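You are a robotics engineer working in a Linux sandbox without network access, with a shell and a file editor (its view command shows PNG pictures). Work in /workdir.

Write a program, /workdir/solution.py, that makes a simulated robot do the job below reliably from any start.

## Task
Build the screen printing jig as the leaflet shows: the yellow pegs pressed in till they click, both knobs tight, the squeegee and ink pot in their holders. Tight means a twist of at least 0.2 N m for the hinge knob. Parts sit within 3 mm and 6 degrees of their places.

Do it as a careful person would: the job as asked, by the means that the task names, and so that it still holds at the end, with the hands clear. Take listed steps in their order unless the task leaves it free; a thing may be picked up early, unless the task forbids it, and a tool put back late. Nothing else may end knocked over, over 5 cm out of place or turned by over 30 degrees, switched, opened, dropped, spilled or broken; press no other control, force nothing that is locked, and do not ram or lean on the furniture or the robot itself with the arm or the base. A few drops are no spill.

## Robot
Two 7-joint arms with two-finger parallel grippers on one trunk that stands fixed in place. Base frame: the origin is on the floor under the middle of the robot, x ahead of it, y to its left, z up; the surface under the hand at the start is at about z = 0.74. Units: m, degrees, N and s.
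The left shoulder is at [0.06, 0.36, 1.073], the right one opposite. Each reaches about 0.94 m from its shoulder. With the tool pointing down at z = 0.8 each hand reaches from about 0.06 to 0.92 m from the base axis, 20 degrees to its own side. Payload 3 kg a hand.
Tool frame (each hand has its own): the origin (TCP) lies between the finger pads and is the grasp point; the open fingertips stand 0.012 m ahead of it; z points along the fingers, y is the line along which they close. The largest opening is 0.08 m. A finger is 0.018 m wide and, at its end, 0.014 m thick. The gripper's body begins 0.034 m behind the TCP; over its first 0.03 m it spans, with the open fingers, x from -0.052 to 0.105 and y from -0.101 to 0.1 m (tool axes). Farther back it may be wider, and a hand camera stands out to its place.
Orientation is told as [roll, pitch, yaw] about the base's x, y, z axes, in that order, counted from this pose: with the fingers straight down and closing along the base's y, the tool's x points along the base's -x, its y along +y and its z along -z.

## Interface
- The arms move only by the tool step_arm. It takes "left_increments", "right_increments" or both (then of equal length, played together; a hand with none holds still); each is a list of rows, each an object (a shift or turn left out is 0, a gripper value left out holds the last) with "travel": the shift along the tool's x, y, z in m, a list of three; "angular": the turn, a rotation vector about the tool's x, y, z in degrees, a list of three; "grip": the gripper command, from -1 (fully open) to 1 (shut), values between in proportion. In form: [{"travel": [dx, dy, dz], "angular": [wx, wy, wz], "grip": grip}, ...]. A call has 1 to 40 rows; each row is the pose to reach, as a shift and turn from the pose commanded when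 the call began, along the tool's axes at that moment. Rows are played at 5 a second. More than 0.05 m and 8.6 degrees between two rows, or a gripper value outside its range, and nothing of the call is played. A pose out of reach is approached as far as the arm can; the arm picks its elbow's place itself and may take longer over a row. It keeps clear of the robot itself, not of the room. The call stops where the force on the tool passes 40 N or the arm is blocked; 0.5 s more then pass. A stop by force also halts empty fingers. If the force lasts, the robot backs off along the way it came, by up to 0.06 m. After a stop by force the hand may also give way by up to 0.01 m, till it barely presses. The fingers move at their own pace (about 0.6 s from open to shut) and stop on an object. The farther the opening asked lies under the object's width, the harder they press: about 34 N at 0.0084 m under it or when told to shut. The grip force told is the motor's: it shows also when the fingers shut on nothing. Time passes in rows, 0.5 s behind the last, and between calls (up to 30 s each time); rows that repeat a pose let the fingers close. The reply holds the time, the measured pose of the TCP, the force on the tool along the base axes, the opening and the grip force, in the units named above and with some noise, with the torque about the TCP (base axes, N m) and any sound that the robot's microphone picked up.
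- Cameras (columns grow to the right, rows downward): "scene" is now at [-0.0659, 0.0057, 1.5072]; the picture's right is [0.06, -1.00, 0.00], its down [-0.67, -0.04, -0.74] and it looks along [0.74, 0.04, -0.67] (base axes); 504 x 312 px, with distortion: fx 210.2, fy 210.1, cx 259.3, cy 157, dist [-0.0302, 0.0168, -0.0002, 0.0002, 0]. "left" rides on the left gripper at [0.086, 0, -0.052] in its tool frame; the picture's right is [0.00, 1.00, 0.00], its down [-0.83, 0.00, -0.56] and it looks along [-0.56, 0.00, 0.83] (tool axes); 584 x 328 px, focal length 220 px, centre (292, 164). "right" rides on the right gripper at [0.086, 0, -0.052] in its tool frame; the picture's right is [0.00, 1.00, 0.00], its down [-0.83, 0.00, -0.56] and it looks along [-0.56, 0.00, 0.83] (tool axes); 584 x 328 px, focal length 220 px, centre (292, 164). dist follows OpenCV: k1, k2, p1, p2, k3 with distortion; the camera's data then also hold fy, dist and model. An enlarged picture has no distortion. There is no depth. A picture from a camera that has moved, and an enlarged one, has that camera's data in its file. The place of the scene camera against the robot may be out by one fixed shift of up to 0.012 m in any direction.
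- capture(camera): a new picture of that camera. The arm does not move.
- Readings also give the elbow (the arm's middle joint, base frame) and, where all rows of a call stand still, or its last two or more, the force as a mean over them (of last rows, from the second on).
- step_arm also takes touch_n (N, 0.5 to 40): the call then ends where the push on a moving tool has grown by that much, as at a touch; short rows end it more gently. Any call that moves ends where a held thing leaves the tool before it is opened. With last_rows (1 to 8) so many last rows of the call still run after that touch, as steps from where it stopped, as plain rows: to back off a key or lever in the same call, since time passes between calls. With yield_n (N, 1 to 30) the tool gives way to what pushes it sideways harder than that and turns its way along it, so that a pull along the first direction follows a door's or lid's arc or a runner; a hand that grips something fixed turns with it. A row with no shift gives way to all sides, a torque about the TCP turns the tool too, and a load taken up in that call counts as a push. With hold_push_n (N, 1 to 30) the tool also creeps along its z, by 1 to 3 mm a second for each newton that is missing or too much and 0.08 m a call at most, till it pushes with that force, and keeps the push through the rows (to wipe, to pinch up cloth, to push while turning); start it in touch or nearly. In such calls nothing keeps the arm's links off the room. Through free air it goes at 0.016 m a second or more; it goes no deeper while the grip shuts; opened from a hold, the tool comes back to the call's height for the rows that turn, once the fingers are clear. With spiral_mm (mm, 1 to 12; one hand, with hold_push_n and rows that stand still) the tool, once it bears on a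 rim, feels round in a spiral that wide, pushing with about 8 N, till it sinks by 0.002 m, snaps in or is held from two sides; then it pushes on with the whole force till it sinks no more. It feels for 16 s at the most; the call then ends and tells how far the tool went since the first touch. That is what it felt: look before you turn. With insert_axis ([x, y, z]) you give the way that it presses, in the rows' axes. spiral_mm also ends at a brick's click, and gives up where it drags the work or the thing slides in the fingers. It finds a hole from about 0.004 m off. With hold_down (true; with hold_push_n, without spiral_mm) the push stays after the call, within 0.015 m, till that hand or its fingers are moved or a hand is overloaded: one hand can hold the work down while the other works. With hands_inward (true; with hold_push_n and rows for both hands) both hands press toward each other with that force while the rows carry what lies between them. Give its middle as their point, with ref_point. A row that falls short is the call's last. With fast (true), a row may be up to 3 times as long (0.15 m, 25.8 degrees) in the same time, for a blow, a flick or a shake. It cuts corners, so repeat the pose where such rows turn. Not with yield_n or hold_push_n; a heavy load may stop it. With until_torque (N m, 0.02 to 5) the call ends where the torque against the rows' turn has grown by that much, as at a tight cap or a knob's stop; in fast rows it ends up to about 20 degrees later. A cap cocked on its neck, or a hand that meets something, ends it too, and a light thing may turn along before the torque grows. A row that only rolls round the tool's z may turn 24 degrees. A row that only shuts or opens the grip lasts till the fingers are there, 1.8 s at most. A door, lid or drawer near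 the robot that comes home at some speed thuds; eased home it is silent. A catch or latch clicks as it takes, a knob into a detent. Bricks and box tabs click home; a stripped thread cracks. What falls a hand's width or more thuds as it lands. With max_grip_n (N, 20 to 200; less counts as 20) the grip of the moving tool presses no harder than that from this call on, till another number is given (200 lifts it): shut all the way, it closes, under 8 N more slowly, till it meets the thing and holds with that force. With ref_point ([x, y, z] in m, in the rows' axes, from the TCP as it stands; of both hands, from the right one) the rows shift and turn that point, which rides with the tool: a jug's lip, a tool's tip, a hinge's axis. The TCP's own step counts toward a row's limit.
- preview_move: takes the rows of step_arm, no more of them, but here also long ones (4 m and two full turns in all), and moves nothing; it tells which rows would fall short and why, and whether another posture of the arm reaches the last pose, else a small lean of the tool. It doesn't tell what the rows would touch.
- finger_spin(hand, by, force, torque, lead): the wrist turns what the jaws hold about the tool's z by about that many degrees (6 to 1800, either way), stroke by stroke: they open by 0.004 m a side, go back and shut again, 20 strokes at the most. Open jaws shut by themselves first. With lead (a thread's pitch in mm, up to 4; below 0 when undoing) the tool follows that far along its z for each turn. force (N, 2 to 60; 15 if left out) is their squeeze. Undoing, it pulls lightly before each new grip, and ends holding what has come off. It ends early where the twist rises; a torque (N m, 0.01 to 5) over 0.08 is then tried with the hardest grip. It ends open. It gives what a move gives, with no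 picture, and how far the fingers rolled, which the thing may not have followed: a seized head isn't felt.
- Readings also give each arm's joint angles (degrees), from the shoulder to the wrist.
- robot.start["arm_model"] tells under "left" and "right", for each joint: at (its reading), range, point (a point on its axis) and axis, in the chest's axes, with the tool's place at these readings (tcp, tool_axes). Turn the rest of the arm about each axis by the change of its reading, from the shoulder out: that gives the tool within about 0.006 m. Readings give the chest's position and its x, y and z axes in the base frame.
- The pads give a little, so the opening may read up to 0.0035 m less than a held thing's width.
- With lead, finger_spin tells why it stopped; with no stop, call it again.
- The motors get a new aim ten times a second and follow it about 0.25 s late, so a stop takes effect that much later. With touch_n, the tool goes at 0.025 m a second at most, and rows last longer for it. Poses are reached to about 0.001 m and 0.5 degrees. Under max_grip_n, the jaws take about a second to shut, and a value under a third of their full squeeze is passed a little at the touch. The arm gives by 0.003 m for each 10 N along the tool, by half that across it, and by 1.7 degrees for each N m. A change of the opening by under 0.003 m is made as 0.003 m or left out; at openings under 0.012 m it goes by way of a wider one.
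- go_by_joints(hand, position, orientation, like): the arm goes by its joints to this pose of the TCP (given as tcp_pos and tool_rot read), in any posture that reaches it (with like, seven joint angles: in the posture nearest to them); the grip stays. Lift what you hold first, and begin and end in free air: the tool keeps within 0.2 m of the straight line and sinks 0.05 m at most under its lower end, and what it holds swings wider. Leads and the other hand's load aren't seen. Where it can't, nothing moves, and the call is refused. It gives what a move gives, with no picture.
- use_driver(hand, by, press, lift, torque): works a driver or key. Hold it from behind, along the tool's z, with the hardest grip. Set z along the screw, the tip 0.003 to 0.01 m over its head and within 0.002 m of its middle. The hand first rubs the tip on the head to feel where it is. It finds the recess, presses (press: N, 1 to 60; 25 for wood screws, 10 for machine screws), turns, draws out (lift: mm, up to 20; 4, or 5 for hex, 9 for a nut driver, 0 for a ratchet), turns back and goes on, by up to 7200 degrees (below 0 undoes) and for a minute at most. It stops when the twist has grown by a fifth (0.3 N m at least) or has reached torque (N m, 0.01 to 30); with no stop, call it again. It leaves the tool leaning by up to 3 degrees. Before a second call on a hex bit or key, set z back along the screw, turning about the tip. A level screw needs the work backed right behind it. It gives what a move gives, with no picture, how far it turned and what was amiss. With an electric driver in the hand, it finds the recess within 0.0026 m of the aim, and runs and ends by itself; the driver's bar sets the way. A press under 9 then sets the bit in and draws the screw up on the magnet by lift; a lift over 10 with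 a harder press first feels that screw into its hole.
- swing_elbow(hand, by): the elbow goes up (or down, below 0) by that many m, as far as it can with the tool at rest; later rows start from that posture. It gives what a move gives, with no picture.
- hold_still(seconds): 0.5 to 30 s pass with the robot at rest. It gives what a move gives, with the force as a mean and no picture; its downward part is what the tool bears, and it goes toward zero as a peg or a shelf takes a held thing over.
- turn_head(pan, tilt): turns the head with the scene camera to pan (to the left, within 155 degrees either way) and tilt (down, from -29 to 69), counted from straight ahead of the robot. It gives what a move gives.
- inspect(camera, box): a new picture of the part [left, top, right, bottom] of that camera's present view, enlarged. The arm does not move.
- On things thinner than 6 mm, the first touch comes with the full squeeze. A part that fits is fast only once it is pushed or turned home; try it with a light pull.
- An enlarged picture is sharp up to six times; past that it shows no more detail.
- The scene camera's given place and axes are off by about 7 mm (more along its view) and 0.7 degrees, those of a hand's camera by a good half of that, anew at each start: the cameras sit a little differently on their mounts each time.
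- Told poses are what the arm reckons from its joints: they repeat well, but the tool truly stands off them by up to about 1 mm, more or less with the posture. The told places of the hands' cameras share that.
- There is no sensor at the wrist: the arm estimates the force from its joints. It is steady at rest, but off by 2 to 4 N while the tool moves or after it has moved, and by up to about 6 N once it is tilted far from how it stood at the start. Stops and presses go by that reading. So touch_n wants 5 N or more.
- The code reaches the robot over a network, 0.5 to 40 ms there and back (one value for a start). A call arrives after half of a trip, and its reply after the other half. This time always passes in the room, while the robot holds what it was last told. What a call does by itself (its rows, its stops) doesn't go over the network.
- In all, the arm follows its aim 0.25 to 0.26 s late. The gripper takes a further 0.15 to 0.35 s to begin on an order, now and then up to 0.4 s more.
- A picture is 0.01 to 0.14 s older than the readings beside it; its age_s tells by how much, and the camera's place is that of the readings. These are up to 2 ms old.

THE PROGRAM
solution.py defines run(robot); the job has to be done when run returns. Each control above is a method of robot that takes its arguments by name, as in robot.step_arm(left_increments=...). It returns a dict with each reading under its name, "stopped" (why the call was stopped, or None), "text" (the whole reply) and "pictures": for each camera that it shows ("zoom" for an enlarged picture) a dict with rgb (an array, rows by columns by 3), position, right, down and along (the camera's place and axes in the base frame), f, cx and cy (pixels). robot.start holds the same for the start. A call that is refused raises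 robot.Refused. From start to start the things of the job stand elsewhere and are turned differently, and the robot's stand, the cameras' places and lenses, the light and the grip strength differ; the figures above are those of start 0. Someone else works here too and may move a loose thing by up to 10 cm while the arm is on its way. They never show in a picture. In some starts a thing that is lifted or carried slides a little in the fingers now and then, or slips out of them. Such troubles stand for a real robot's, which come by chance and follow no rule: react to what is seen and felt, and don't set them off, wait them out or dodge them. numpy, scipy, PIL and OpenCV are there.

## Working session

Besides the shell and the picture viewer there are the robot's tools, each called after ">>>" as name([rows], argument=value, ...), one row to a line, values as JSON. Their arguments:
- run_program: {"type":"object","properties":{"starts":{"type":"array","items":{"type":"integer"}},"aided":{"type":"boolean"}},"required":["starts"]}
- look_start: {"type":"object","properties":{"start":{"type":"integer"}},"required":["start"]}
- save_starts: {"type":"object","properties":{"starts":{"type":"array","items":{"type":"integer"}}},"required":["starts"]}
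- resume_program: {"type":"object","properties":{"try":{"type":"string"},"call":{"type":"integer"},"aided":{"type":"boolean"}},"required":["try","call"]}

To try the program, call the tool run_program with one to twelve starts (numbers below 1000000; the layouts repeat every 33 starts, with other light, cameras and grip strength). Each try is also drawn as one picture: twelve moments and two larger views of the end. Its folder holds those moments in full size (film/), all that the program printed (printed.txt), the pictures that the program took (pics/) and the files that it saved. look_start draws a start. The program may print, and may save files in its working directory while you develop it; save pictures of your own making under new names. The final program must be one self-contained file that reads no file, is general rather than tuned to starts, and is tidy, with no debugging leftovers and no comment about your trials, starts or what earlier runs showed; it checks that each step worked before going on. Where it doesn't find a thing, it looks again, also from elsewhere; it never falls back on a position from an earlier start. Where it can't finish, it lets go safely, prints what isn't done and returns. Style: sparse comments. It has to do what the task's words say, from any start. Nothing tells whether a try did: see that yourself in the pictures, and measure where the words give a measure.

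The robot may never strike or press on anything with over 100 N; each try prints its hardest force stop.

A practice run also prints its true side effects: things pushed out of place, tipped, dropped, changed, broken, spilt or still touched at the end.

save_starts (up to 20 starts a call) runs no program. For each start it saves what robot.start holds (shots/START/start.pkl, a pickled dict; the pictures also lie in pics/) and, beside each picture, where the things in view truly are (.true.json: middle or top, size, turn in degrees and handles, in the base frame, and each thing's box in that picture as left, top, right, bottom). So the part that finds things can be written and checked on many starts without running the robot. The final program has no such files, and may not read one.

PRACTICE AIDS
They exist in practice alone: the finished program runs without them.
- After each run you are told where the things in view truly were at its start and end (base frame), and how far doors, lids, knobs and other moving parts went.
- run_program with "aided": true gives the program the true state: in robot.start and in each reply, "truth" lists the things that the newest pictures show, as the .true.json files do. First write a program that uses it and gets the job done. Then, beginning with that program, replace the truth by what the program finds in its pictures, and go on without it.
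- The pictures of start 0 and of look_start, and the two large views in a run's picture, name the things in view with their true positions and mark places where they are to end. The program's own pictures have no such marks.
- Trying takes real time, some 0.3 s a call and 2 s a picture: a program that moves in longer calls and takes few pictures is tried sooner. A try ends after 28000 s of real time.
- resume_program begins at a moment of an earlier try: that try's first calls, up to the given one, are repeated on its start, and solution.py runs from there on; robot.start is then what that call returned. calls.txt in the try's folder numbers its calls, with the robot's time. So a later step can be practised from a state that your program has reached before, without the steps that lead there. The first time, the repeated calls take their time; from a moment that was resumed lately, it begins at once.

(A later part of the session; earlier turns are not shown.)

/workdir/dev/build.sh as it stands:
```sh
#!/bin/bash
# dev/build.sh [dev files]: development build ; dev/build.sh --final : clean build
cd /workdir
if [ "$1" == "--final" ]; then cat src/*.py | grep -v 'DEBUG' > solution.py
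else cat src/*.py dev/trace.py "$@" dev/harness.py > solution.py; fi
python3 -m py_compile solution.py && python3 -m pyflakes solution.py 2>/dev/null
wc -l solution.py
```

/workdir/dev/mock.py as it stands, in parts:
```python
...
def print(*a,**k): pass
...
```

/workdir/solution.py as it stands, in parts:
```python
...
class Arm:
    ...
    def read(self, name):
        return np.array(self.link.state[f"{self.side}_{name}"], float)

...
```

```bash
cd /workdir && cat src/30_arm.py src/40_plan.py
```

```text
# ---------------------------------------------------------------- arms

DOWN = np.diag([-1.0, 1.0, -1.0])
LENS = np.array([0.086, 0, -0.052])
GAZE = unit([-0.43, 0, 0.9])  # middle of the part of a hand camera's view that the fingers leave free
ARM_LENGTH = 0.712
SAG, DRIFT = 0.3 * MM, 0.11 * MM  # how far a newton from below takes the tool up, and away from the shoulder


def tool_axes(yaw, lean=(0, 0)):
    """Fingers down, leant by a level rotation vector, then turned by yaw (degrees)."""
    return turn(Z, yaw) @ from_rotvec([*lean, 0]) @ DOWN


def tool_yaw(R):
    return np.degrees(np.arctan2(-R[..., 1, 0] - R[..., 0, 1], R[..., 1, 1] - R[..., 0, 0]))


class Link:
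    """The robot and its latest readings."""

    def __init__(self, robot):
        self.robot, self.state = robot, dict(robot.start)

    def call(self, name, **arguments):
        try:
            reply = getattr(self.robot, name)(**arguments)
        except self.robot.Refused as refusal:
            raise Setback(f"{name} was refused: {refusal}")
        self.state.update(reply)
        return reply


class Load:
    """A part in the fingers: its kind, its pose in the tool's frame and the opening that it reads."""

    def __init__(self, kind, pose, width):
        self.kind, self.pose, self.width = kind, pose, width
        self.origin = None  # where the tool picked it up


class Arm:
    def __init__(self, link, side):
        self.link, self.side = link, side
        self.sign = 1 if side == "left" else -1
        self.shoulder = np.array(link.state["chest position"]) + [0.06, 0.36 * self.sign, 0]
        self.rest = np.array([0.46, 0.52 * self.sign, 1.02])
        self.aim, self.load = self.pose, None
        self.hindered = self.fell_short = False
        picture = link.robot.start["pictures"][side]
        self.mount = self.pose.inv() @ camera_pose(picture)
        self.focal, self.centre = picture["f"], np.array([picture["cx"], picture["cy"]])
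        self.frame = np.array(picture["rgb"].shape[1::-1])
        self.lens_error, self.balance = Pose(), np.ones(3)

    def read(self, name):
        return np.array(self.link.state[f"{self.side}_{name}"], float)

    @property
    def pose(self):
        R = Rotation.from_euler("xyz", self.read("tool_rot"), degrees=True).as_matrix()
        return Pose(self.read("tcp_pos"), R @ DOWN)

    @property
    def width(self):
        return float(self.read("grip_width"))

    @property
    def held(self):
        return Thing(self.load.kind, self.pose @ self.load.pose)

    @property
    def holding(self):
        return bool(self.load) and self.width > self.load.width - 4 * MM

    @property
    def winding(self):
        """How far the elbow has wandered from straight up."""
        joints = self.read("joint angles")
        return max(abs(joints[2]), abs(wrap(joints[0] + self.bearing(self.aim.p))))

    def stretch(self, pose):
        """Distance from the shoulder to the wrist."""
        z = pose.R[..., 2]
        d = pose.p - 0.207 * z - self.shoulder
        along = (d * z).sum(-1)
        across = np.sqrt(np.maximum((d * d).sum(-1) - along ** 2, 0))
        return np.hypot(along, across - 0.088)

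    def bearing(self, p):
        return heading(p - self.shoulder)

    def twist(self, pose):
        """How far the last joint is from the middle of its range."""
        return wrap(tool_yaw(pose.R) - self.bearing(pose.p) + 45 * self.sign)

    def effort(self, poses, steepest=47):
        """How awkward tool poses are: 0 for an easy one, infinite for one that can't be had."""
        tilt, stretch, twist = angle(poses.R[..., 2], -Z), self.stretch(poses), np.abs(self.twist(poses))
        cost = (tilt / 32) ** 2 + 1.5 * ramp(stretch, 0.68, ARM_LENGTH) ** 2 + 0.7 * ramp(twist, 110, 155) + twist / 2000
        return np.where((tilt < steepest) & (stretch < ARM_LENGTH - 0.003) & (twist < 155), cost, np.inf)

    def within_reach(self, pose, length=ARM_LENGTH):
        inward = unit((self.shoulder - pose.p) * [1, 1, 0])
        for _ in range(4):
            pose = pose.moved(inward * max(self.stretch(pose) - length, 0))
        return pose

    def upright_at(self, point):
        """A tool pose with the wrist in the middle of its range, leant outward only as far as the reach demands."""
        tool = Pose(point, tool_axes(self.bearing(point) - 45 * self.sign))
        poses = [tool.turned(turn(np.cross(point - self.shoulder, Z), lean), point) for lean in np.arange(0, 6, 0.5)]
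        return next((pose for pose in poses if self.stretch(pose) < ARM_LENGTH - 0.008), poses[-1])

    def path(self, poses, step, swing=7.5):
        """Poses in small steps through the given ones, turning the way the wrist allows."""
        def coordinates(pose):
            yaw = tool_yaw(pose.R)
            lean = rotvec(turn(Z, -yaw) @ pose.R @ DOWN)[:2]
            return np.r_[pose.p, self.twist(pose) + self.bearing(pose.p) - 45 * self.sign, lean]

        out = []
        for a, b in zip(poses, poses[1:]):
            length = max(self.stretch(a), self.stretch(b), ARM_LENGTH)
            start = coordinates(a)
            d = coordinates(b) - start
            n = int(np.ceil(max(norm(d[:3]) / step, norm(d[3:]) / swing, 1e-3)))
            for c in start + np.outer(np.arange(1, n + 1) / n, d):
                out.append(self.within_reach(Pose(c[:3], tool_axes(c[3], c[4:])), length))
        return out

    def rows(self, poses):
        rows, last = [], np.zeros(3)
        for pose in poses:
            change = self.aim.inv() @ pose
            v = rotvec(change.R)
            last = min((v, v - 360 * unit(v)), key=lambda w: norm(w - last))
            rows.append({"travel": change.p.tolist(), "angular": last.tolist()})
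        return rows

    def step(self, rows, **options):
        """Plays rows, and keeps the reckoned aim near what the arm reads."""
        start = self.pose.p
        reply = self.link.call("step_arm", **{self.side + "_increments": rows}, **options)
        self.fell_short = "out of reach" in reply["text"]
        self.hindered = bool(reply["stopped"]) or self.fell_short
        pose = self.pose
        if self.hindered or "hold_push_n" in options:
            self.aim = pose
        else:
            trust = ramp(norm(pose.p - start), 0, 0.04)
            self.aim = Pose(self.aim.p + trust * (pose.p - self.aim.p),
                            from_rotvec(0.6 * trust * rotvec(pose.R @ self.aim.R.T)) @ self.aim.R)
        return reply

    def check_load(self):
        if self.load and not self.holding:
            raise Setback(f"the {self.load.kind.name} slipped out")

    def follow(self, poses, opening=None, **options):
        """Plays the poses as rows. Returns whether the tool got through unhindered."""
        while poses:
            turns = [norm(rotvec(self.aim.R.T @ pose.R)) for pose in poses[:40]]
            count = next((i for i, t in enumerate(turns) if t > 165), len(turns))
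            part, poses = poses[:count], poses[count:]
            rows = self.rows(part)
            if opening is not None:
                rows[0]["grip"] = 1 - 2 * opening / WIDE_OPEN
            self.aim = part[-1]
            reply = self.step(rows, **options)
            if self.load and "left the tool" in reply["text"]:
                self.set_jaws(0)
            self.check_load()
            if self.hindered:
                return False
        return True

    def move(self, *targets, step=0.04, **options):
        poses = self.path([self.aim, *targets], step)
        return self.follow(poses + poses[-1:], **options)

    def feel(self, target, step=2 * MM, touch=7):
        """Goes slowly towards a pose till something is in the way. Returns whether nothing was."""
        return self.move(target, step=step, touch_n=touch)

    def rise(self, height, step=0.012):
        return self.move(self.within_reach(self.aim.raised(height)), step=step)

    def press(self, force, floor=0.0, pace=2 * MM):
        """Pushes straight down till a snap, a force or a height. Returns whether something snapped in."""
        start, inward = self.pose, unit((self.shoulder - self.aim.p) * (1, 1, 0))
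        told, aside, snapped = start.p, np.zeros(3), False
        for count in range(30):
            load, at = self.read("ft_force"), self.pose.p
            if snapped or load[2] > force or at[2] < floor or count and self.hindered:
                break
            aside += 0.5 * SAG * beyond(load * (1, 1, 0), 3) - 0.4 * beyond((at - start.p) * (1, 1, 0), 0.7 * MM)
            down = min(np.clip(SAG * (force + 2 - load[2]), MM, pace), at[2] - floor + MM)
            goal = np.r_[start.p[:2], told[2] - down] + aside + inward * DRIFT * (max(load[2], 0) + 2)
            snapped = "snap" in self.step([{"travel": ((goal - told) @ start.R).tolist()}])["text"]
            told = self.pose.p if self.hindered else goal
        self.step([{"travel": ((self.pose.p - told) @ start.R).tolist()}])
        self.aim = self.pose
        self.check_load()
        return snapped

    def grope(self):
        """Feels round for a hole that the load has just missed. Returns whether it snapped in."""
        reply = self.step([{}] * 12, hold_push_n=8, spiral_mm=3.5, insert_axis=(-self.aim.R[2]).tolist())
        self.check_load()
        return "snap" in reply["text"]

    def unwind(self):
        """Goes by the joints to an easy posture at its place of rest."""
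        self.link.call("go_by_joints", hand=self.side, position=self.rest.tolist(), orientation=[0, 0, 0],
                       like=[-self.bearing(self.rest), -15, 0, 143, 0, 52, -self.bearing(self.rest)])
        self.aim = self.pose
        self.check_load()

    def set_jaws(self, opening):
        self.step([{"grip": 1 - 2 * min(opening, WIDE_OPEN) / WIDE_OPEN}])

    def can_reach(self, *targets):
        poses = self.path([self.aim, *targets], 0.2, 25)
        rows = self.rows(poses)
        return "fall short" not in self.link.call("preview_move", **{self.side + "_increments": rows})["text"]

    def vantage(self, point, distance, side_on, slant):
        """A tool pose that shows the point from a side, at a slant from the vertical (degrees)."""
        R = tool_axes(self.bearing(point) - self.sign * side_on, (0, angle(GAZE, Z) - slant))
        return self.within_reach(Pose(point - R @ (LENS + distance * GAZE), R), ARM_LENGTH - 0.01)

    def look(self, points, tiles=1, margin=0.0):
        """An enlarged view that frames the points, pieced together from tiles by tiles pictures."""
        seen = (self.pose @ self.mount @ self.lens_error).inv() @ points
        pixels = self.centre + self.focal * seen[:, :2] / np.maximum(seen[:, 2:], 0.01)
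        border = self.focal * margin / np.maximum(seen[:, 2:], 0.03)
        low, high = np.clip([(pixels - border).min(0), (pixels + border).max(0)], 0, self.frame)
        size = self.frame * np.clip(((high - low) / self.frame).max(), tiles / 5, 1)
        corner = np.clip((low + high - size) / 2, 0, self.frame - size)
        corners = [[corner + size * (i, j) / tiles for i in range(tiles)] for j in range(tiles)]
        return View([[self.link.call("inspect", camera=self.side, box=[*c, *(c + size / tiles)])["pictures"]["zoom"]
                      for c in row] for row in corners], self)


# ---------------------------------------------------------------- planning

class Relief:
    """The height of everything on the table, a cell to the millimetre."""

    CORNER, CELLS = np.array([0.3, -0.85]), np.array([950, 1700])

    def __init__(self, things, table, mishaps):
        self.mishaps = mishaps  # tool poses at which a pinch has failed
        hulls = [thing.pose @ hull for thing in things for hull in thing.kind.shape.hulls()]
        self.maps = {0: np.full(self.CELLS, table, np.float32)}
        for hull in sorted(hulls, key=lambda points: points[:, 2].max()):
            outline = cv2.convexHull(np.int32(np.round((hull[:, :2] - self.CORNER) / MM)[:, ::-1]))
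            cv2.fillConvexPoly(self.maps[0], outline, hull[:, 2].max())

    def height(self, points, margin=0):
        """The height of the highest thing within a margin (mm) of each point."""
        if margin not in self.maps:
            self.maps[margin] = cv2.dilate(self.maps[0], cv2.getStructuringElement(cv2.MORPH_ELLIPSE, (2 * margin + 1,) * 2))
        i, j = (np.clip(np.int32((points[..., k] - self.CORNER[k]) / MM + 0.5), 0, self.CELLS[k] - 1) for k in (0, 1))
        return self.maps[margin][i, j]

    def clearance(self, poses, points, margin):
        """For each pose, how far the points that ride with it stay above everything."""
        chunks = (poses[i:i + 200] @ points for i in range(0, len(poses), 200))
        return np.concatenate([np.zeros(0), *((at[..., 2] - self.height(at, margin)).min(1) for at in chunks)])

    def headroom(self, tools, width, gap, least=-np.inf):
        """How much lower than each pose the hand could stand, with the fingers a gap off a width."""
        room, tight = np.full(len(tools), np.inf), finger_points(width, gap)
        for points, margin, spare in ((tight[:60], 2, 0), (BODY_POINTS, 6, 2.5 * MM), (tight, 2, 0)):
            fit = room > least
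            room[fit] = np.minimum(room[fit], self.clearance(tools[fit], points, margin) - spare)
        return room

    def crowding(self, tools, width, gaps, drop=0.0):
        """The cost of the hand's standing at each pose, or up to a drop above it; infinite if it can't."""
        room = self.headroom(tools, width, gaps[0], -drop)
        cost = np.where(room > -drop, 0.4 * ramp(room, 3 * MM, 0) ** 2 + 0.3 * np.maximum(-room, 0) / MM + 0.5 * len(gaps), np.inf)
        tools, fit = tools.moved(np.outer(np.maximum(-room, 0), Z)), np.flatnonzero(room > -drop)
        for gap in gaps:
            fit = fit[self.clearance(tools[fit], finger_points(width, min(gap + 2 * MM, (WIDE_OPEN - width) / 2)), 3) > -0.1 * MM]
            cost[fit] -= 0.5
        for failed in self.mishaps:
            cost += 1.5 * ramp(norm(tools.p - failed.p), 0.012, 0.002) * (np.abs(tools.R[:, :, 1] @ failed.R[:, 1]) > 0.95)
        return cost

    def opening(self, tool, width):
        """The widest useful opening for a pinch."""
        free = (gap for gap in (8 * MM, 6 * MM, 4.5 * MM)
                if self.clearance(stack([tool]), finger_points(width, gap), 3)[0] > -0.7 * MM)
        return min(width + 2 * next(free, 3 * MM), WIDE_OPEN)


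class Lazy:
    """Costs that begin as lower bounds and are worked out exactly when they matter."""

    def __init__(self, bounds):
        self.cost = np.array(bounds, float)
        self.known = np.isinf(self.cost)

    def work_out(self, index):
        index = index[~self.known[index]]
        if len(index):
            self.cost[index], self.known[index] = self.exact(index), True


def ranked(*terms, limit=np.inf):
    """Indices and their summed costs, the cheapest first."""
    spent = np.zeros(len(terms[0].cost))
    while True:
        total = spent + sum(term.cost for term in terms)
        order = np.argsort(total)[:100]
        order = order[total[order] < limit]
        if not len(order):
            return
        if all(term.known[order[0]] for term in terms):
            spent[order[0]] = np.inf
            yield order[0], total[order[0]]
            continue
        for term in terms:
            term.work_out(order)
            order = order[np.isfinite(term.cost[order])]


def cheapest(*terms, limit=np.inf):
    return next(ranked(*terms, limit=limit), (None, np.inf))


class Grasps(Lazy):
    """The tool poses, in a kind's frame, that pinch it; they cost the more, the worse they hold."""

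    def __init__(self, kind):
        found = [entry for pinch in kind.pinches for entry in self.of_pinch(kind, *pinch)]
        p, R, self.widths, cost = (np.concatenate(column) for column in zip(*found))
        self.kind, self.poses = kind, Pose(p, R)
        super().__init__(cost)

    @staticmethod
    def of_pinch(kind, axis, middle, width, extra):
        width, shape, plane = width * MM, kind.shape, 1 - axis
        low, high = (corner * plane + middle * MM * axis for corner in (kind.corners.min(0), kind.corners.max(0)))
        patch = lattice(low + 0.3 * MM * plane, high - 0.3 * MM * plane, max(kind.radius / 30, MM))
        for face in (axis, -axis):
            patch = patch[shape.holds(patch + (width / 2 - 0.4 * MM) * face, 0) & ~shape.holds(patch + (width / 2 + MM) * face, 0)]
        centre, half = (patch.max(0) + patch.min(0)) / 2, (np.ptp(patch, axis=0) / 2 + 7 * MM) * plane
        pitch = np.maximum(half / 9, 1.7 * MM)
        pads = centre + grid(*[d * np.arange(-(h // d), h // d + 1) for h, d in zip(half, pitch)])
        weight = np.array([-60, 0, 7]) * MM if kind is SCREEN else kind.core.mean(0)
        for roll in np.arange(0, 360, 7.5):
            z = turn(axis, roll) @ np.roll(axis, 1)
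            x = np.cross(axis, z)
            dx, dz = ((patch @ v)[None] - (pads @ v)[:, None] for v in (x, z))
            covered = (np.abs(dx) < PAD_HALF) & (np.abs(dz) < PAD_HALF)
            share = covered / np.maximum(covered.sum(1, keepdims=True), 1)
            mx, mz = (share * dx).sum(1), (share * dz).sum(1)
            spread = np.sqrt((share * ((dx - mx[:, None]) ** 2 + (dz - mz[:, None]) ** 2)).sum(1))
            lever = pads + np.outer(mx, x) + np.outer(mz, z) - weight
            cost = (extra + 1.2 * ramp(spread / MM, 5, 1.5) ** 2 + 1.5 * ramp(np.abs(mz) / MM, 2, 8) ** 2
                    + 1.5 * ramp(np.abs(mx) / MM, 0, 9) ** 2 + (norm(lever * plane) / 0.03) ** 2 + (lever @ axis / 0.12) ** 2)
            good = (spread > 1.5 * MM) & (np.maximum(np.abs(mx), np.abs(mz)) < 7 * MM) & (cost < 5)
            for flip in (1, -1):
                yield (pads[good] - PAD_MIDDLE * z, np.tile(np.c_[flip * x, flip * axis, z], (good.sum(), 1, 1)),
                       np.full(good.sum(), width), cost[good])

    def each_width(self, index, cost_of):
        cost = np.zeros(len(index))
        for width in np.unique(self.widths[index]):
            cost[self.widths[index] == width] = cost_of(self.widths[index] == width, width)
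        return cost

    def exact(self, index):
        def cost_of(chosen, width):
            tools, shape = self.poses[index[chosen]], self.kind.shape
            touch = shape.holds(tools @ finger_points(width + 5 * MM, 0), 1.6 * MM).any(1)
            return np.where(touch | shape.holds(tools @ BODY_POINTS, 5 * MM).any(1), np.inf, 0)

        return self.cost[index] + self.each_width(index, cost_of)


grasps_of = lru_cache(maxsize=2)(Grasps)


class Access(Lazy):
    """What each grasp costs an arm at the best of several like poses of a part."""

    def __init__(self, arm, grasps, places, relief, gaps, drop=0.0):
        self.grasps, self.places, self.relief, self.gaps, self.drop = grasps, places, relief, gaps, drop
        self.efforts = np.full((len(grasps.cost), len(places)), np.inf, np.float32)
        for k in range(len(places)):
            steep = np.flatnonzero(grasps.poses.R[:, :, 2] @ places.R[k, 2] < -0.65)
            tools = places[k] @ grasps.poses[steep]
            skew = np.abs(tools.R[:, 2, 1])
            self.efforts[steep, k] = np.where(skew < 0.5, arm.effort(tools) + 4 * skew ** 2, np.inf)
        super().__init__(self.efforts.min(1))

    def exact(self, index):
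        rows, columns = np.nonzero(np.isfinite(self.efforts[index]))
        tools = self.places[columns] @ self.grasps.poses[index[rows]]
        self.efforts[index[rows], columns] += self.grasps.each_width(
            index[rows], lambda chosen, width: self.relief.crowding(tools[chosen], width, self.gaps, self.drop))
        return self.efforts[index].min(1)

    def place(self, index):
        return self.places[self.efforts[index].argmin()]


def hands_clash(others, width, own_width):
    """Which hands, at poses given in one hand's frame, come too near to that hand."""
    clash = np.zeros(len(others), bool)
    own, points = fingers(own_width, 3 * MM).shape, finger_points(width, 4 * MM)
    for shape, margin, cloud in ((own, 2.5, points[:60]), (own, 2.5, points), (BODY.shape, 4, points),
                                 (own, 6, BODY_POINTS), (BODY.shape, 8, BODY_POINTS)):
        clash[~clash] = shape.holds(others[~clash] @ cloud, margin * MM).any(1)
    return clash


class Beside(Lazy):
    """What each grasp costs while another hand, at a pose in the part's frame, has the part."""

    def __init__(self, grasps, tool, own_width):
        self.grasps, self.back, self.own_width = grasps, tool.inv(), own_width
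        between = angle(grasps.poses.R[:, :, 2], tool.R[:, 2])
        super().__init__(np.where(between > 85, 2 * ramp(between, 100, 180), np.inf))

    def exact(self, index):
        others = self.back @ self.grasps.poses[index]
        return self.cost[index] + self.grasps.each_width(
            index, lambda chosen, width: np.where(hands_clash(others[chosen], width, self.own_width), np.inf, 0))


GAPS_TO_TAKE, GAPS_TO_LEAVE = (3 * MM, 5 * MM), (2.5 * MM,)
HANDOVER_COST, DETOUR_COST, STUCK = 1.5, 3.0, 30


class Plan:
    """How an arm takes a part, and whether it then seats it, hands it over or sets it down elsewhere."""

    def __init__(self, cost=np.inf, route=None, arm=None, access=None, index=None):
        self.cost, self.route, self.arm = cost, route, arm
        if np.isfinite(cost):
            self.place, self.grasp, self.width = access.place(index), access.grasps.poses[index], access.grasps.widths[index]


def like_poses(thing):
    """The poses that a thing can't be told from; a round one's begin with its y level."""
    pose = thing.pose
    if thing.kind.period == 0 and abs(pose.R[2, 2]) < 0.9:
        pose = pose @ flat(0, 0, 0, heading(pose.R[2]))
        return pose @ spins([0, 180])
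    return pose @ thing.kind.likenesses


def plan_for(thing, arms, relief, placings=None, detour=True):
    """The cheapest way to get a thing to where the placings (an Access for each arm) lead, or else out of the way."""
    grasps, plans = grasps_of(thing.kind), [Plan()]
    takings = {arm: Access(arm, grasps, like_poses(thing), relief, GAPS_TO_TAKE) for arm in arms}

    def bar():
        return min(plan.cost for plan in plans)

    def offer(route, extra, arm, *terms):
        index, cost = cheapest(grasps, takings[arm], *terms, limit=bar() - extra)
        plans.append(Plan(cost + extra, route, arm, takings[arm], index))

    last = 0
    if placings:
        for arm in arms:
            offer("seat", 0, arm, placings[arm])
        for arm, taker in zip(arms, arms[::-1]):
            first = cheapest(grasps, takings[arm])[1] + HANDOVER_COST
            for index, cost in islice(ranked(grasps, placings[taker], limit=bar() - first), 40):
                offer("hand over", cost + HANDOVER_COST, arm, Beside(grasps, grasps.poses[index], grasps.widths[index]))
        last = min(9, *(cheapest(grasps, placing)[1] for placing in placings.values())) + 3 * (thing.pose.R[2, 2] < 0.5)
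    for arm in arms if detour else ():
        offer("set down", DETOUR_COST + last, arm)
    return min(plans, key=lambda plan: plan.cost)


def slid(thing, shift):
    """Poses along a thing's way as it slides by a shift."""
    return Pose(thing.pose.p + np.outer(np.linspace(0.2, 1, 8), shift), [thing.pose.R] * 8)


def prospect(thing, arms, relief, placings):
    """How good a place is for a part: best if it can be taken straight on from there, worst if not at all."""
    plan = plan_for(thing, arms, relief, placings, False)
    if plan.route:
        return plan.cost
    around = thing.middle + np.vstack([circle(thing.kind.radius + gap, 24) for gap in (0.005, 0.015, 0.025)])
    hemmed = (relief.height(around) > thing.corners[:, 2].min() + 3 * MM).mean()
    inward = min(((arm.shoulder - thing.middle) * (1, 1, 0) for arm in arms), key=norm)
    barred = (np.minimum.accumulate(relief.clearance(slid(thing, 0.08 * unit(inward)), thing.kind.skin, 0)) < -3 * MM).mean()
    return min(8 + plan_for(thing, arms, relief).cost, STUCK) + 10 * hemmed + 10 * (1 + barred) * ramp(norm(inward), 0.77, 0.9)
```

```bash
cd /workdir && cat src/50_bench.py
```

```text
# ---------------------------------------------------------------- knowing the bench

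class Bench:
    """The arms, and what they have seen on the table."""

    def __init__(self, robot):
        self.link = Link(robot)
        self.arms = [Arm(self.link, "right"), Arm(self.link, "left")]
        self.table, self.base = 0.74, None
        self.trays, self.furniture, self.loose, self.mishaps = {}, [], [], []
        self.mounted = {}  # seat: the part's kind and its pose on the base
        self.last_seen = {}  # kind: where a part that is missing was last
        self.dead_ends, self.laid_aside = [], []  # where parts could not be grasped; the kinds that were in their way
        self.detours = 0  # times in a row that a part had to be set down
        self.clicked, self.pressed, self.tight = False, set(), set()

    def other(self, arm):
        return self.arms[arm is self.arms[0]]

    def nearer(self, point):
        return min(self.arms, key=lambda arm: norm(point - arm.shoulder))

    def jig(self, without=None):
        parts = [Thing(kind, self.base.pose @ pose) for seat, (kind, pose) in self.mounted.items() if seat is not without]
        return [self.base] * bool(self.base) + parts

    def things(self, *without):
        return [thing for thing in self.jig() + list(self.trays.values()) + self.loose if thing not in without]

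    def relief(self, *without):
        return Relief([thing for thing in self.things() + self.furniture if thing not in without], self.table, self.mishaps)

    def park(self, arm):
        if norm(arm.aim.p - arm.rest) > 0.02:
            self.travel(arm, Pose(arm.rest, DOWN), alone=False)
        if arm.winding > 20:
            arm.unwind()

    def route(self, arm, target, opening):
        """Poses that take a hand over everything to a target, or to the nearest free pose above it."""
        relief = self.relief()
        points = np.vstack([BODY_POINTS, finger_points(round(max(arm.width, opening or 0), 3), 0),
                            arm.load.pose @ arm.load.kind.skin if arm.load else np.zeros((0, 3))])
        low = min(arm.aim.p[2], target.p[2])
        level = stack(arm.path([pose.raised(low - pose.p[2]) for pose in (arm.aim, target)], 0.01))
        cruise = low + max(0.022 - relief.clearance(level, points, 12).min(), 0)
        target = target.raised(max(0.008 - relief.clearance(stack([target]), points, 6)[0], 0))
        corners = [arm.within_reach(pose.raised(cruise - pose.p[2])) for pose in (arm.aim, target) if pose.p[2] < cruise - 0.002]
        return arm.path([arm.aim, *[corner for corner in corners for _ in range(2)], target, target], 0.035)

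    def travel(self, arm, target, opening=None, alone=True):
        if alone:
            self.park(self.other(arm))
        if arm.follow(self.route(arm, target, opening), opening):
            return
        if arm.fell_short:
            arm.rise(max(self.table + 0.25 - arm.aim.p[2], 0.01), 0.03)
            if arm.aim.p[2] > self.table + 0.15:
                arm.unwind()
                if arm.follow(self.route(arm, target, opening), opening):
                    return
        raise Setback(f"the {arm.side} arm was stopped on its way")

    def view_from(self, arm, point, radius, distance, side_on, slant, tiles=1):
        self.travel(arm, arm.vantage(point, distance, side_on, slant), WIDE_OPEN)
        return arm.look(point + circle(radius), tiles)

    def spot_base(self):
        """Roughly where the head camera sees the base."""
        for pan, tilt in ((None, None), (0, 45), (20, 45), (-20, 45), (0, 60)):
            if pan is not None:
                self.link.call("turn_head", pan=pan, tilt=tilt)
            picture = self.link.call("capture", camera="scene")["pictures"]["scene"]
            hue, saturation, value = cv2.split(cv2.cvtColor(picture["rgb"] / np.float32(255), cv2.COLOR_RGB2HSV))
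            v, u = np.nonzero((np.abs(hue - COLOURS[TEAL][0]) < 24) & (saturation > 0.43) & (value > 0.2))
            eye = camera_pose(picture)
            rays = np.c_[u - picture["cx"], v - picture["cy"], np.full(len(u), picture["f"])] @ eye.R.T
            points = eye.p + rays * (self.table + BASE_HEIGHT - eye.p[2]) / np.minimum(rays[:, 2:], -1)
            points = points[(np.abs(points[:, :2] - (0.7, 0)) < (0.3, 0.5)).all(1)]
            if len(points) > 300:
                return np.median(points, axis=0)
        raise Setback("the base is not to be seen")

    def find_base(self, swing):
        """Finds the base with both hand cameras, and calibrates them on it."""
        for arm in self.arms:
            self.park(arm)
        middle, views, felt = self.spot_base(), [], []
        for arm in self.arms:
            own = [self.view_from(arm, middle, 0.19, 0.27, side_on + swing, slant)
                   for side_on, slant in ((-70, 28), (0, 48), (70, 18), (165, 2))]
            arm.balance, views = balance(own), views + own
        tries = (find([view], BASE, 1, self.table + 0.003, lambda p: norm(p - middle) < 0.08, []) for view in views[2:])
        self.base = next((found[0] for found in tries if found), None)
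        if not self.base:
            raise Setback("the base is not recognised")
        self.base.pose = calibrate(views, self.base.pose, 20)
        for arm in self.arms[::-1]:
            felt += self.feel_base(arm)
        if felt:
            self.base.pose = calibrate(views, self.base.pose.raised(np.mean(felt) - self.base.pose.p[2]), 0.1)
        self.table = self.base.pose.p[2] - BASE_HEIGHT

    def feel_base(self, arm):
        """The height of the base's top by touch, if that is near what was seen."""
        spot = self.base.pose @ np.array([-0.02, 0, FINGER_LENGTH])
        tools = stack([Pose(spot, R) for R in turn(Z, np.arange(0, 360, 15)) @ DOWN])
        cost = arm.effort(tools) + self.relief().crowding(tools.raised(0.003), 0, (0,))
        if np.isinf(cost.min()):
            return []
        tool = tools[cost.argmin()]
        self.travel(arm, tool.raised(0.03), 0)
        touched = arm.feel(tool.raised(0.005), 4 * MM) and not arm.feel(tool.raised(-0.006), 0.6 * MM)
        height = arm.pose.p[2] - FINGER_LENGTH
        arm.rise(0.04)
        return [height] if touched and abs(height - self.base.pose.p[2]) < 0.004 else []

    def survey(self, arm, swing):
        """Looks over a hand's tray and what lies on and around it."""
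        side = arm.side
        level = self.base.pose.p[2] - BASE_HEIGHT + TRAY_HEIGHT
        guess = self.trays[side].pose if side in self.trays else flat(*self.base.pose.p[:2] + (0.01, 0.295 * arm.sign), level)
        aim = guess.p + (0.03, 0.02 * arm.sign, 0)
        views = [self.view_from(arm, aim, 0.24, 0.4, side_on + swing, slant, 2) for side_on, slant in ((170, 10), (55, 20), (-60, 22))]
        tray = locate(views, TRAYS[side], guess, spread_of((15, 15, 0.5), 0.1, 4), self.jig())
        if tray.score < 0.3:
            found = find(views, TRAYS[side], 1, self.table, lambda p: norm(p - guess.p) < 0.15, [])
            if not found:
                raise Setback(f"the {side} tray is not recognised")
            tray = found[0]
        self.trays[side] = Thing(tray.kind, flat(*tray.pose.p[:2], level, heading(tray.pose.R[:, 0])))
        if side == "left" and not self.furniture:
            rim = locate(views, BIN_RIM, flat(*guess.p[:2] + (0, 0.175), self.table + 0.06), spread_of((0.1, 10, 0.5), 0.01, 1))
            behind = flat(tray.pose.p[0] + 0.16, self.base.pose.p[1], self.table)
            self.furniture = [Thing(BIN, rim.pose), Thing(BEHIND_TRAYS, behind)]
        return views, aim

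    def stock_up(self, arm, swing):
        views, aim = self.survey(arm, swing)
        self.review(views, aim, 0.3)
        known = [thing.kind for thing in self.loose if self.side_of(thing) == arm.side]
        for kind in dict.fromkeys(STOCK[arm.side]):
            self.gather(views, kind, aim, 0.31, STOCK[arm.side].count(kind) - known.count(kind))

    def side_of(self, thing):
        return "left" if thing.middle[1] > self.base.pose.p[1] else "right"

    def missing(self, kind):
        here = [thing.kind for thing in self.things()] + [arm.load.kind for arm in self.arms if arm.load]
        return len(STEPS[kind]) - here.count(kind)

    def gather(self, views, kind, centre, radius, most=3, levels=None):
        """Adds the parts of a kind that are missing, where the views show them near a point."""
        def allowed(points):
            return (norm((points - centre)[:, :2]) < radius) & (points[:, 0] < back)

        back, found = max(tray.corners[:, 0].max() for tray in self.trays.values()) + 0.02, []
        for level in levels or [self.table + TRAY_HEIGHT]:
            count = min(self.missing(kind), most - len(found))
            if count > 0:
                new = find(views, kind, count, level, allowed, self.things())
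                self.loose, found = self.loose + new, found + new
        if found and not self.missing(kind):
            self.last_seen.pop(kind, None)

    def review(self, views, centre, radius):
        """Checks the loose parts near a point against new views, and looks for those that have gone."""
        gone = []
        for thing in [thing for thing in self.loose if norm(thing.middle - centre) < radius]:
            others = self.things(thing)
            if sum(s.share for s in sightings(views, thing.kind, thing.pose, others)) > 0.8:
                seen = refine(views, thing.kind, thing.pose, spread_of(1.5, 2, 3), others)
                if seen.score < 0.35:
                    self.loose.remove(thing)
                    self.last_seen[thing.kind] = thing.middle
                    gone.append(thing.kind)
        for kind in gone:
            self.gather(views, kind, centre, radius + 0.1, 1)

    def levels(self, point):
        """The heights that a part near a point may rest at."""
        levels = [self.table + TRAY_HEIGHT]
        if np.abs(self.base.pose.inv() @ point)[:2].max() < 0.16:
            levels += [self.base.pose.p[2] + 0.01 * k for k in range(1 + 2 * bool(self.mounted))][::2]
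        return levels

    def examine(self, thing):
        """Looks closely from two sides, or from four if in doubt. Returns the part as it now lies, if it is still about."""
        def wrist_turn(side_on):
            return abs(arm.twist(arm.vantage(middle, 0.2, side_on, 25)) - arm.twist(arm.aim))

        arm, middle, kind, views = self.nearer(thing.middle), thing.middle, thing.kind, []
        if arm.winding > 50:
            self.park(arm)
        for side_ons, slant in (((-50, 50), 40 if kind is SQUEEGEE else 25), ((0, 110), 38)):
            for side_on in sorted(side_ons, key=wrist_turn):
                views.append(self.view_from(arm, middle, kind.radius + 0.045, 0.17 + kind.radius * 0.7, side_on, slant))
            found = find(views, kind, 1, thing.corners[:, 2].min(), lambda p: norm((p - middle)[:, :2]) < 0.05,
                         self.things(thing), [thing.pose])
            if found and found[0].score > 0.57 and not thing.tries:
                break
        self.loose.remove(thing)
        self.loose += found
        self.review(views, middle, kind.radius + 0.07)
        if not found or found[0] not in self.loose:
            return None
        found[0].tries = thing.tries
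        return self.at_rest(views, found[0])

    def at_rest(self, views, thing):
        """Makes a fit more exact where the part seems to lie flat on something known."""
        def gaps(pose):
            points = pose @ kind.skin
            return points[:, 2].min() - relief.height(points[points[:, 2] < points[:, 2].min() + MM])

        kind, up, face, relief = thing.kind, thing.pose.R[2], thing.face, self.relief(thing)
        top = thing.pose @ (kind.middle + face * np.ptp(kind.corners @ face) / 2)
        pose = thing.pose.turned(align(thing.pose.R @ face, Z), top)
        gap = gaps(pose).min()
        pose, doubt = (pose.raised(-gap), 0.3) if abs(gap) < 2.5 * MM else (pose, 3)
        level = refine(views, kind, pose, spread_of((3, 3, doubt), 0.3, 5), self.things(thing))
        sunk = ramp(np.median(gaps(thing.pose)), -MM, -3 * MM)
        if angle(up, face) < 25 and level.evidence > (0.93 - 0.25 * sunk) * thing.evidence:
            thing.pose, thing.score = level.pose, min(thing.score, level.score)
        return thing

    def search(self, kind, near=None):
        """Looks for a missing part: around a point first, then over the trays, the base and the rest of the table."""
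        def sweep(point, swing):
            arm = self.nearer(point)
            point = np.r_[point[:2], self.table]
            views = [self.view_from(arm, point, 0.2, 0.33, side_on + swing, slant, 2) for side_on, slant in ((150, 10), (40, 24))]
            self.review(views, point, 0.2)
            self.gather(views, kind, point, 0.24, 1, self.levels(point))

        middle = np.mean([tray.pose.p for tray in self.trays.values()], axis=0)
        spots = middle + grid((-0.06, 0.16), (-0.5, -0.25, 0, 0.3), 0)
        spots = [near] * (near is not None) + sorted(spots, key=lambda spot: norm(spot - (middle if near is None else near)))
        wanted = self.missing(kind) - 1
        for swing in (0, -90):
            for spot in spots:
                if self.missing(kind) > wanted:
                    sweep(spot, swing)
        if self.missing(kind) > wanted:
            raise Setback(f"a {kind.name} is nowhere to be seen")

    def follow_base(self, views, others=()):
        """Brings the base's pose up to date."""
        def hiding(pose):
            return [Thing(kind, pose @ own) for kind, own in self.mounted.values()] + self.loose + list(others)

        def fit(pose):
            return refine(views, BASE, pose, spread_of((3, 3, 0.1), 0.02, 2), hiding(pose))

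        before = self.base.pose
        if sum(s.share for s in sightings(views, BASE, before, hiding(before))) < 0.3:
            return
        seen = fit(before)
        for shift, spin, doubt in ((8, 4, 0.6), (40, 12, 0.45)):
            if seen.score < doubt:
                moved = fit(locate(views, BASE, before, spread_of((shift, shift, 0.1), 0.02, spin), hiding(before)).pose)
                seen = moved if moved.score > seen.score + 0.05 else seen
        if seen.score < 0.4:
            raise Setback("the base is not where it was")
        self.base.pose = flat(*seen.pose.p[:2], before.p[2], heading(seen.pose.R[:, 0]))

    def look_at_base(self, arm):
        views = [self.view_from(arm, self.base.pose.p, 0.19, 0.28, 60, 18)]
        try:
            self.follow_base(views)
        except Setback:
            self.park(arm)
            middle = self.spot_base()
            views = [self.view_from(arm, middle, 0.22, 0.33, side_on, 15) for side_on in (150, 40)]
            for found in find(views, BASE, 1, self.table + 0.003, lambda p: norm(p - middle) < 0.1, []):
                self.base.pose = flat(*found.pose.p[:2], self.base.pose.p[2], heading(found.pose.R[:, 0]))
            self.follow_base(views)

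    def look_in_hand(self, arm, views, others=()):
        """Brings the held part's pose in the fingers up to date."""
        kind, tool, expected = arm.load.kind, arm.pose, arm.held.pose
        if sum(s.share for s in sightings(views, kind, expected, others)) < 0.3:
            return

        def spread(shift, slide, swing):
            modes = spread_of((shift, 0.4, shift), 0.7, 0.7, tool.R)
            modes[4] = swing * np.r_[np.radians(np.cross(tool.R[:, 1], expected @ kind.middle - tool.p)), tool.R[:, 1]]
            return np.linalg.cholesky(modes.T @ modes + np.diag([0, 0, slide * MM, 0, 0, 0]) ** 2).T

        def between_pads(pose):
            return (np.abs((tool.inv() @ pose @ kind.skin)[:, ::2] - (0, PAD_MIDDLE)) < PAD_HALF).all(1).any()

        seen = refine(views, kind, expected, spread(0.4, 1.5, 1.5), others)
        for doubt, slip in ((0.85, spread(1.5, 4, 1.5)), (0.62, spread(2, 5, 10)), (0.48, spread(5, 8, 30))):
            if seen.score < doubt:
                slipped = locate(views, kind, expected, slip, others)
                better = slipped.evidence > 1.15 * seen.evidence + 1 and slipped.score > max(seen.score + 0.05, 0.5)
                if better and between_pads(slipped.pose):
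                    seen = slipped
        if seen.score < 0.3:
            raise Setback(f"the {kind.name} is not seen in the fingers")
        arm.load.pose = tool.inv() @ seen.pose
```

```bash
cd /workdir && dev/build.sh --final && cp solution.py /tmp/final_v2.py && grep -nE "DEBUG|open\(|pickle|truth|print\(" solution.py; grep -n "#" solution.py | grep -v "# ------" | cut -c1-170; python3 - <<'EOF'
import ast,re
src=open('/workdir/solution.py').read()
t=ast.parse(src)
names=[n.name for n in ast.walk(t) if isinstance(n,(ast.FunctionDef,ast.ClassDef))]
for n in set(names):
    if not n.startswith('__') and len(re.findall(r'\b'+n+r'\b',src))<2: print('unused',n)
for n in t.body:
    if isinstance(n,ast.Assign):
        for x in ast.walk(n.targets[0]):
            if isinstance(x,ast.Name) and len(re.findall(r'\b'+x.id+r'\b',src))<2: print('unused const',x.id)
print(max(map(len,src.splitlines())))
EOF
```

```text
2389 solution.py
2152:                print(f"Setback: {trouble}.")
2380:        print("Not done: " + ", ".join(undone) + "." if undone else "The jig is built.")
2388:        print(f"Stopped: {trouble}.")
20:TROUBLES = Setback, ValueError, IndexError, cv2.error  # the last three come from a fit that has nothing to go on
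137:        self.edges = np.zeros((0, 12))  # centre of the rounding, tangent, outward, radius, side, weight
281:TRAY_TO_EDGE = 215 * MM  # from a tray's middle to the table's near edge
282:SAFE_OVERHANG = 17 * MM  # the base's feet are then still on the table
311:        self.tries = 0  # at picking it up
335:        self.drop = min(0.4 * self.entry, 6 * MM)  # from this high it may be let go
606:COLOURS = {  # hue, its spread, range of saturation, range of value
728:        # Each view may be out a little, most of all in its distance.
918:GAZE = unit([-0.43, 0, 0.9])  # middle of the part of a hand camera's view that the fingers leave free
920:SAG, DRIFT = 0.3 * MM, 0.11 * MM  # how far a newton from below takes the tool up, and away from the shoulder
952:        self.origin = None  # where the tool picked it up
1167:        self.mishaps = mishaps  # tool poses at which a pinch has failed
1425:        self.mounted = {}  # seat: the part's kind and its pose on the base
1426:        self.last_seen = {}  # kind: where a part that is missing was last
1427:        self.dead_ends, self.laid_aside = [], []  # where parts could not be grasped; the kinds that were in their way
1428:        self.detours = 0  # times in a row that a part had to be set down
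1876:        for drop in (1.5 * MM, 9 * MM):  # the fingertips may stand out below a part that lay propped up
138
```

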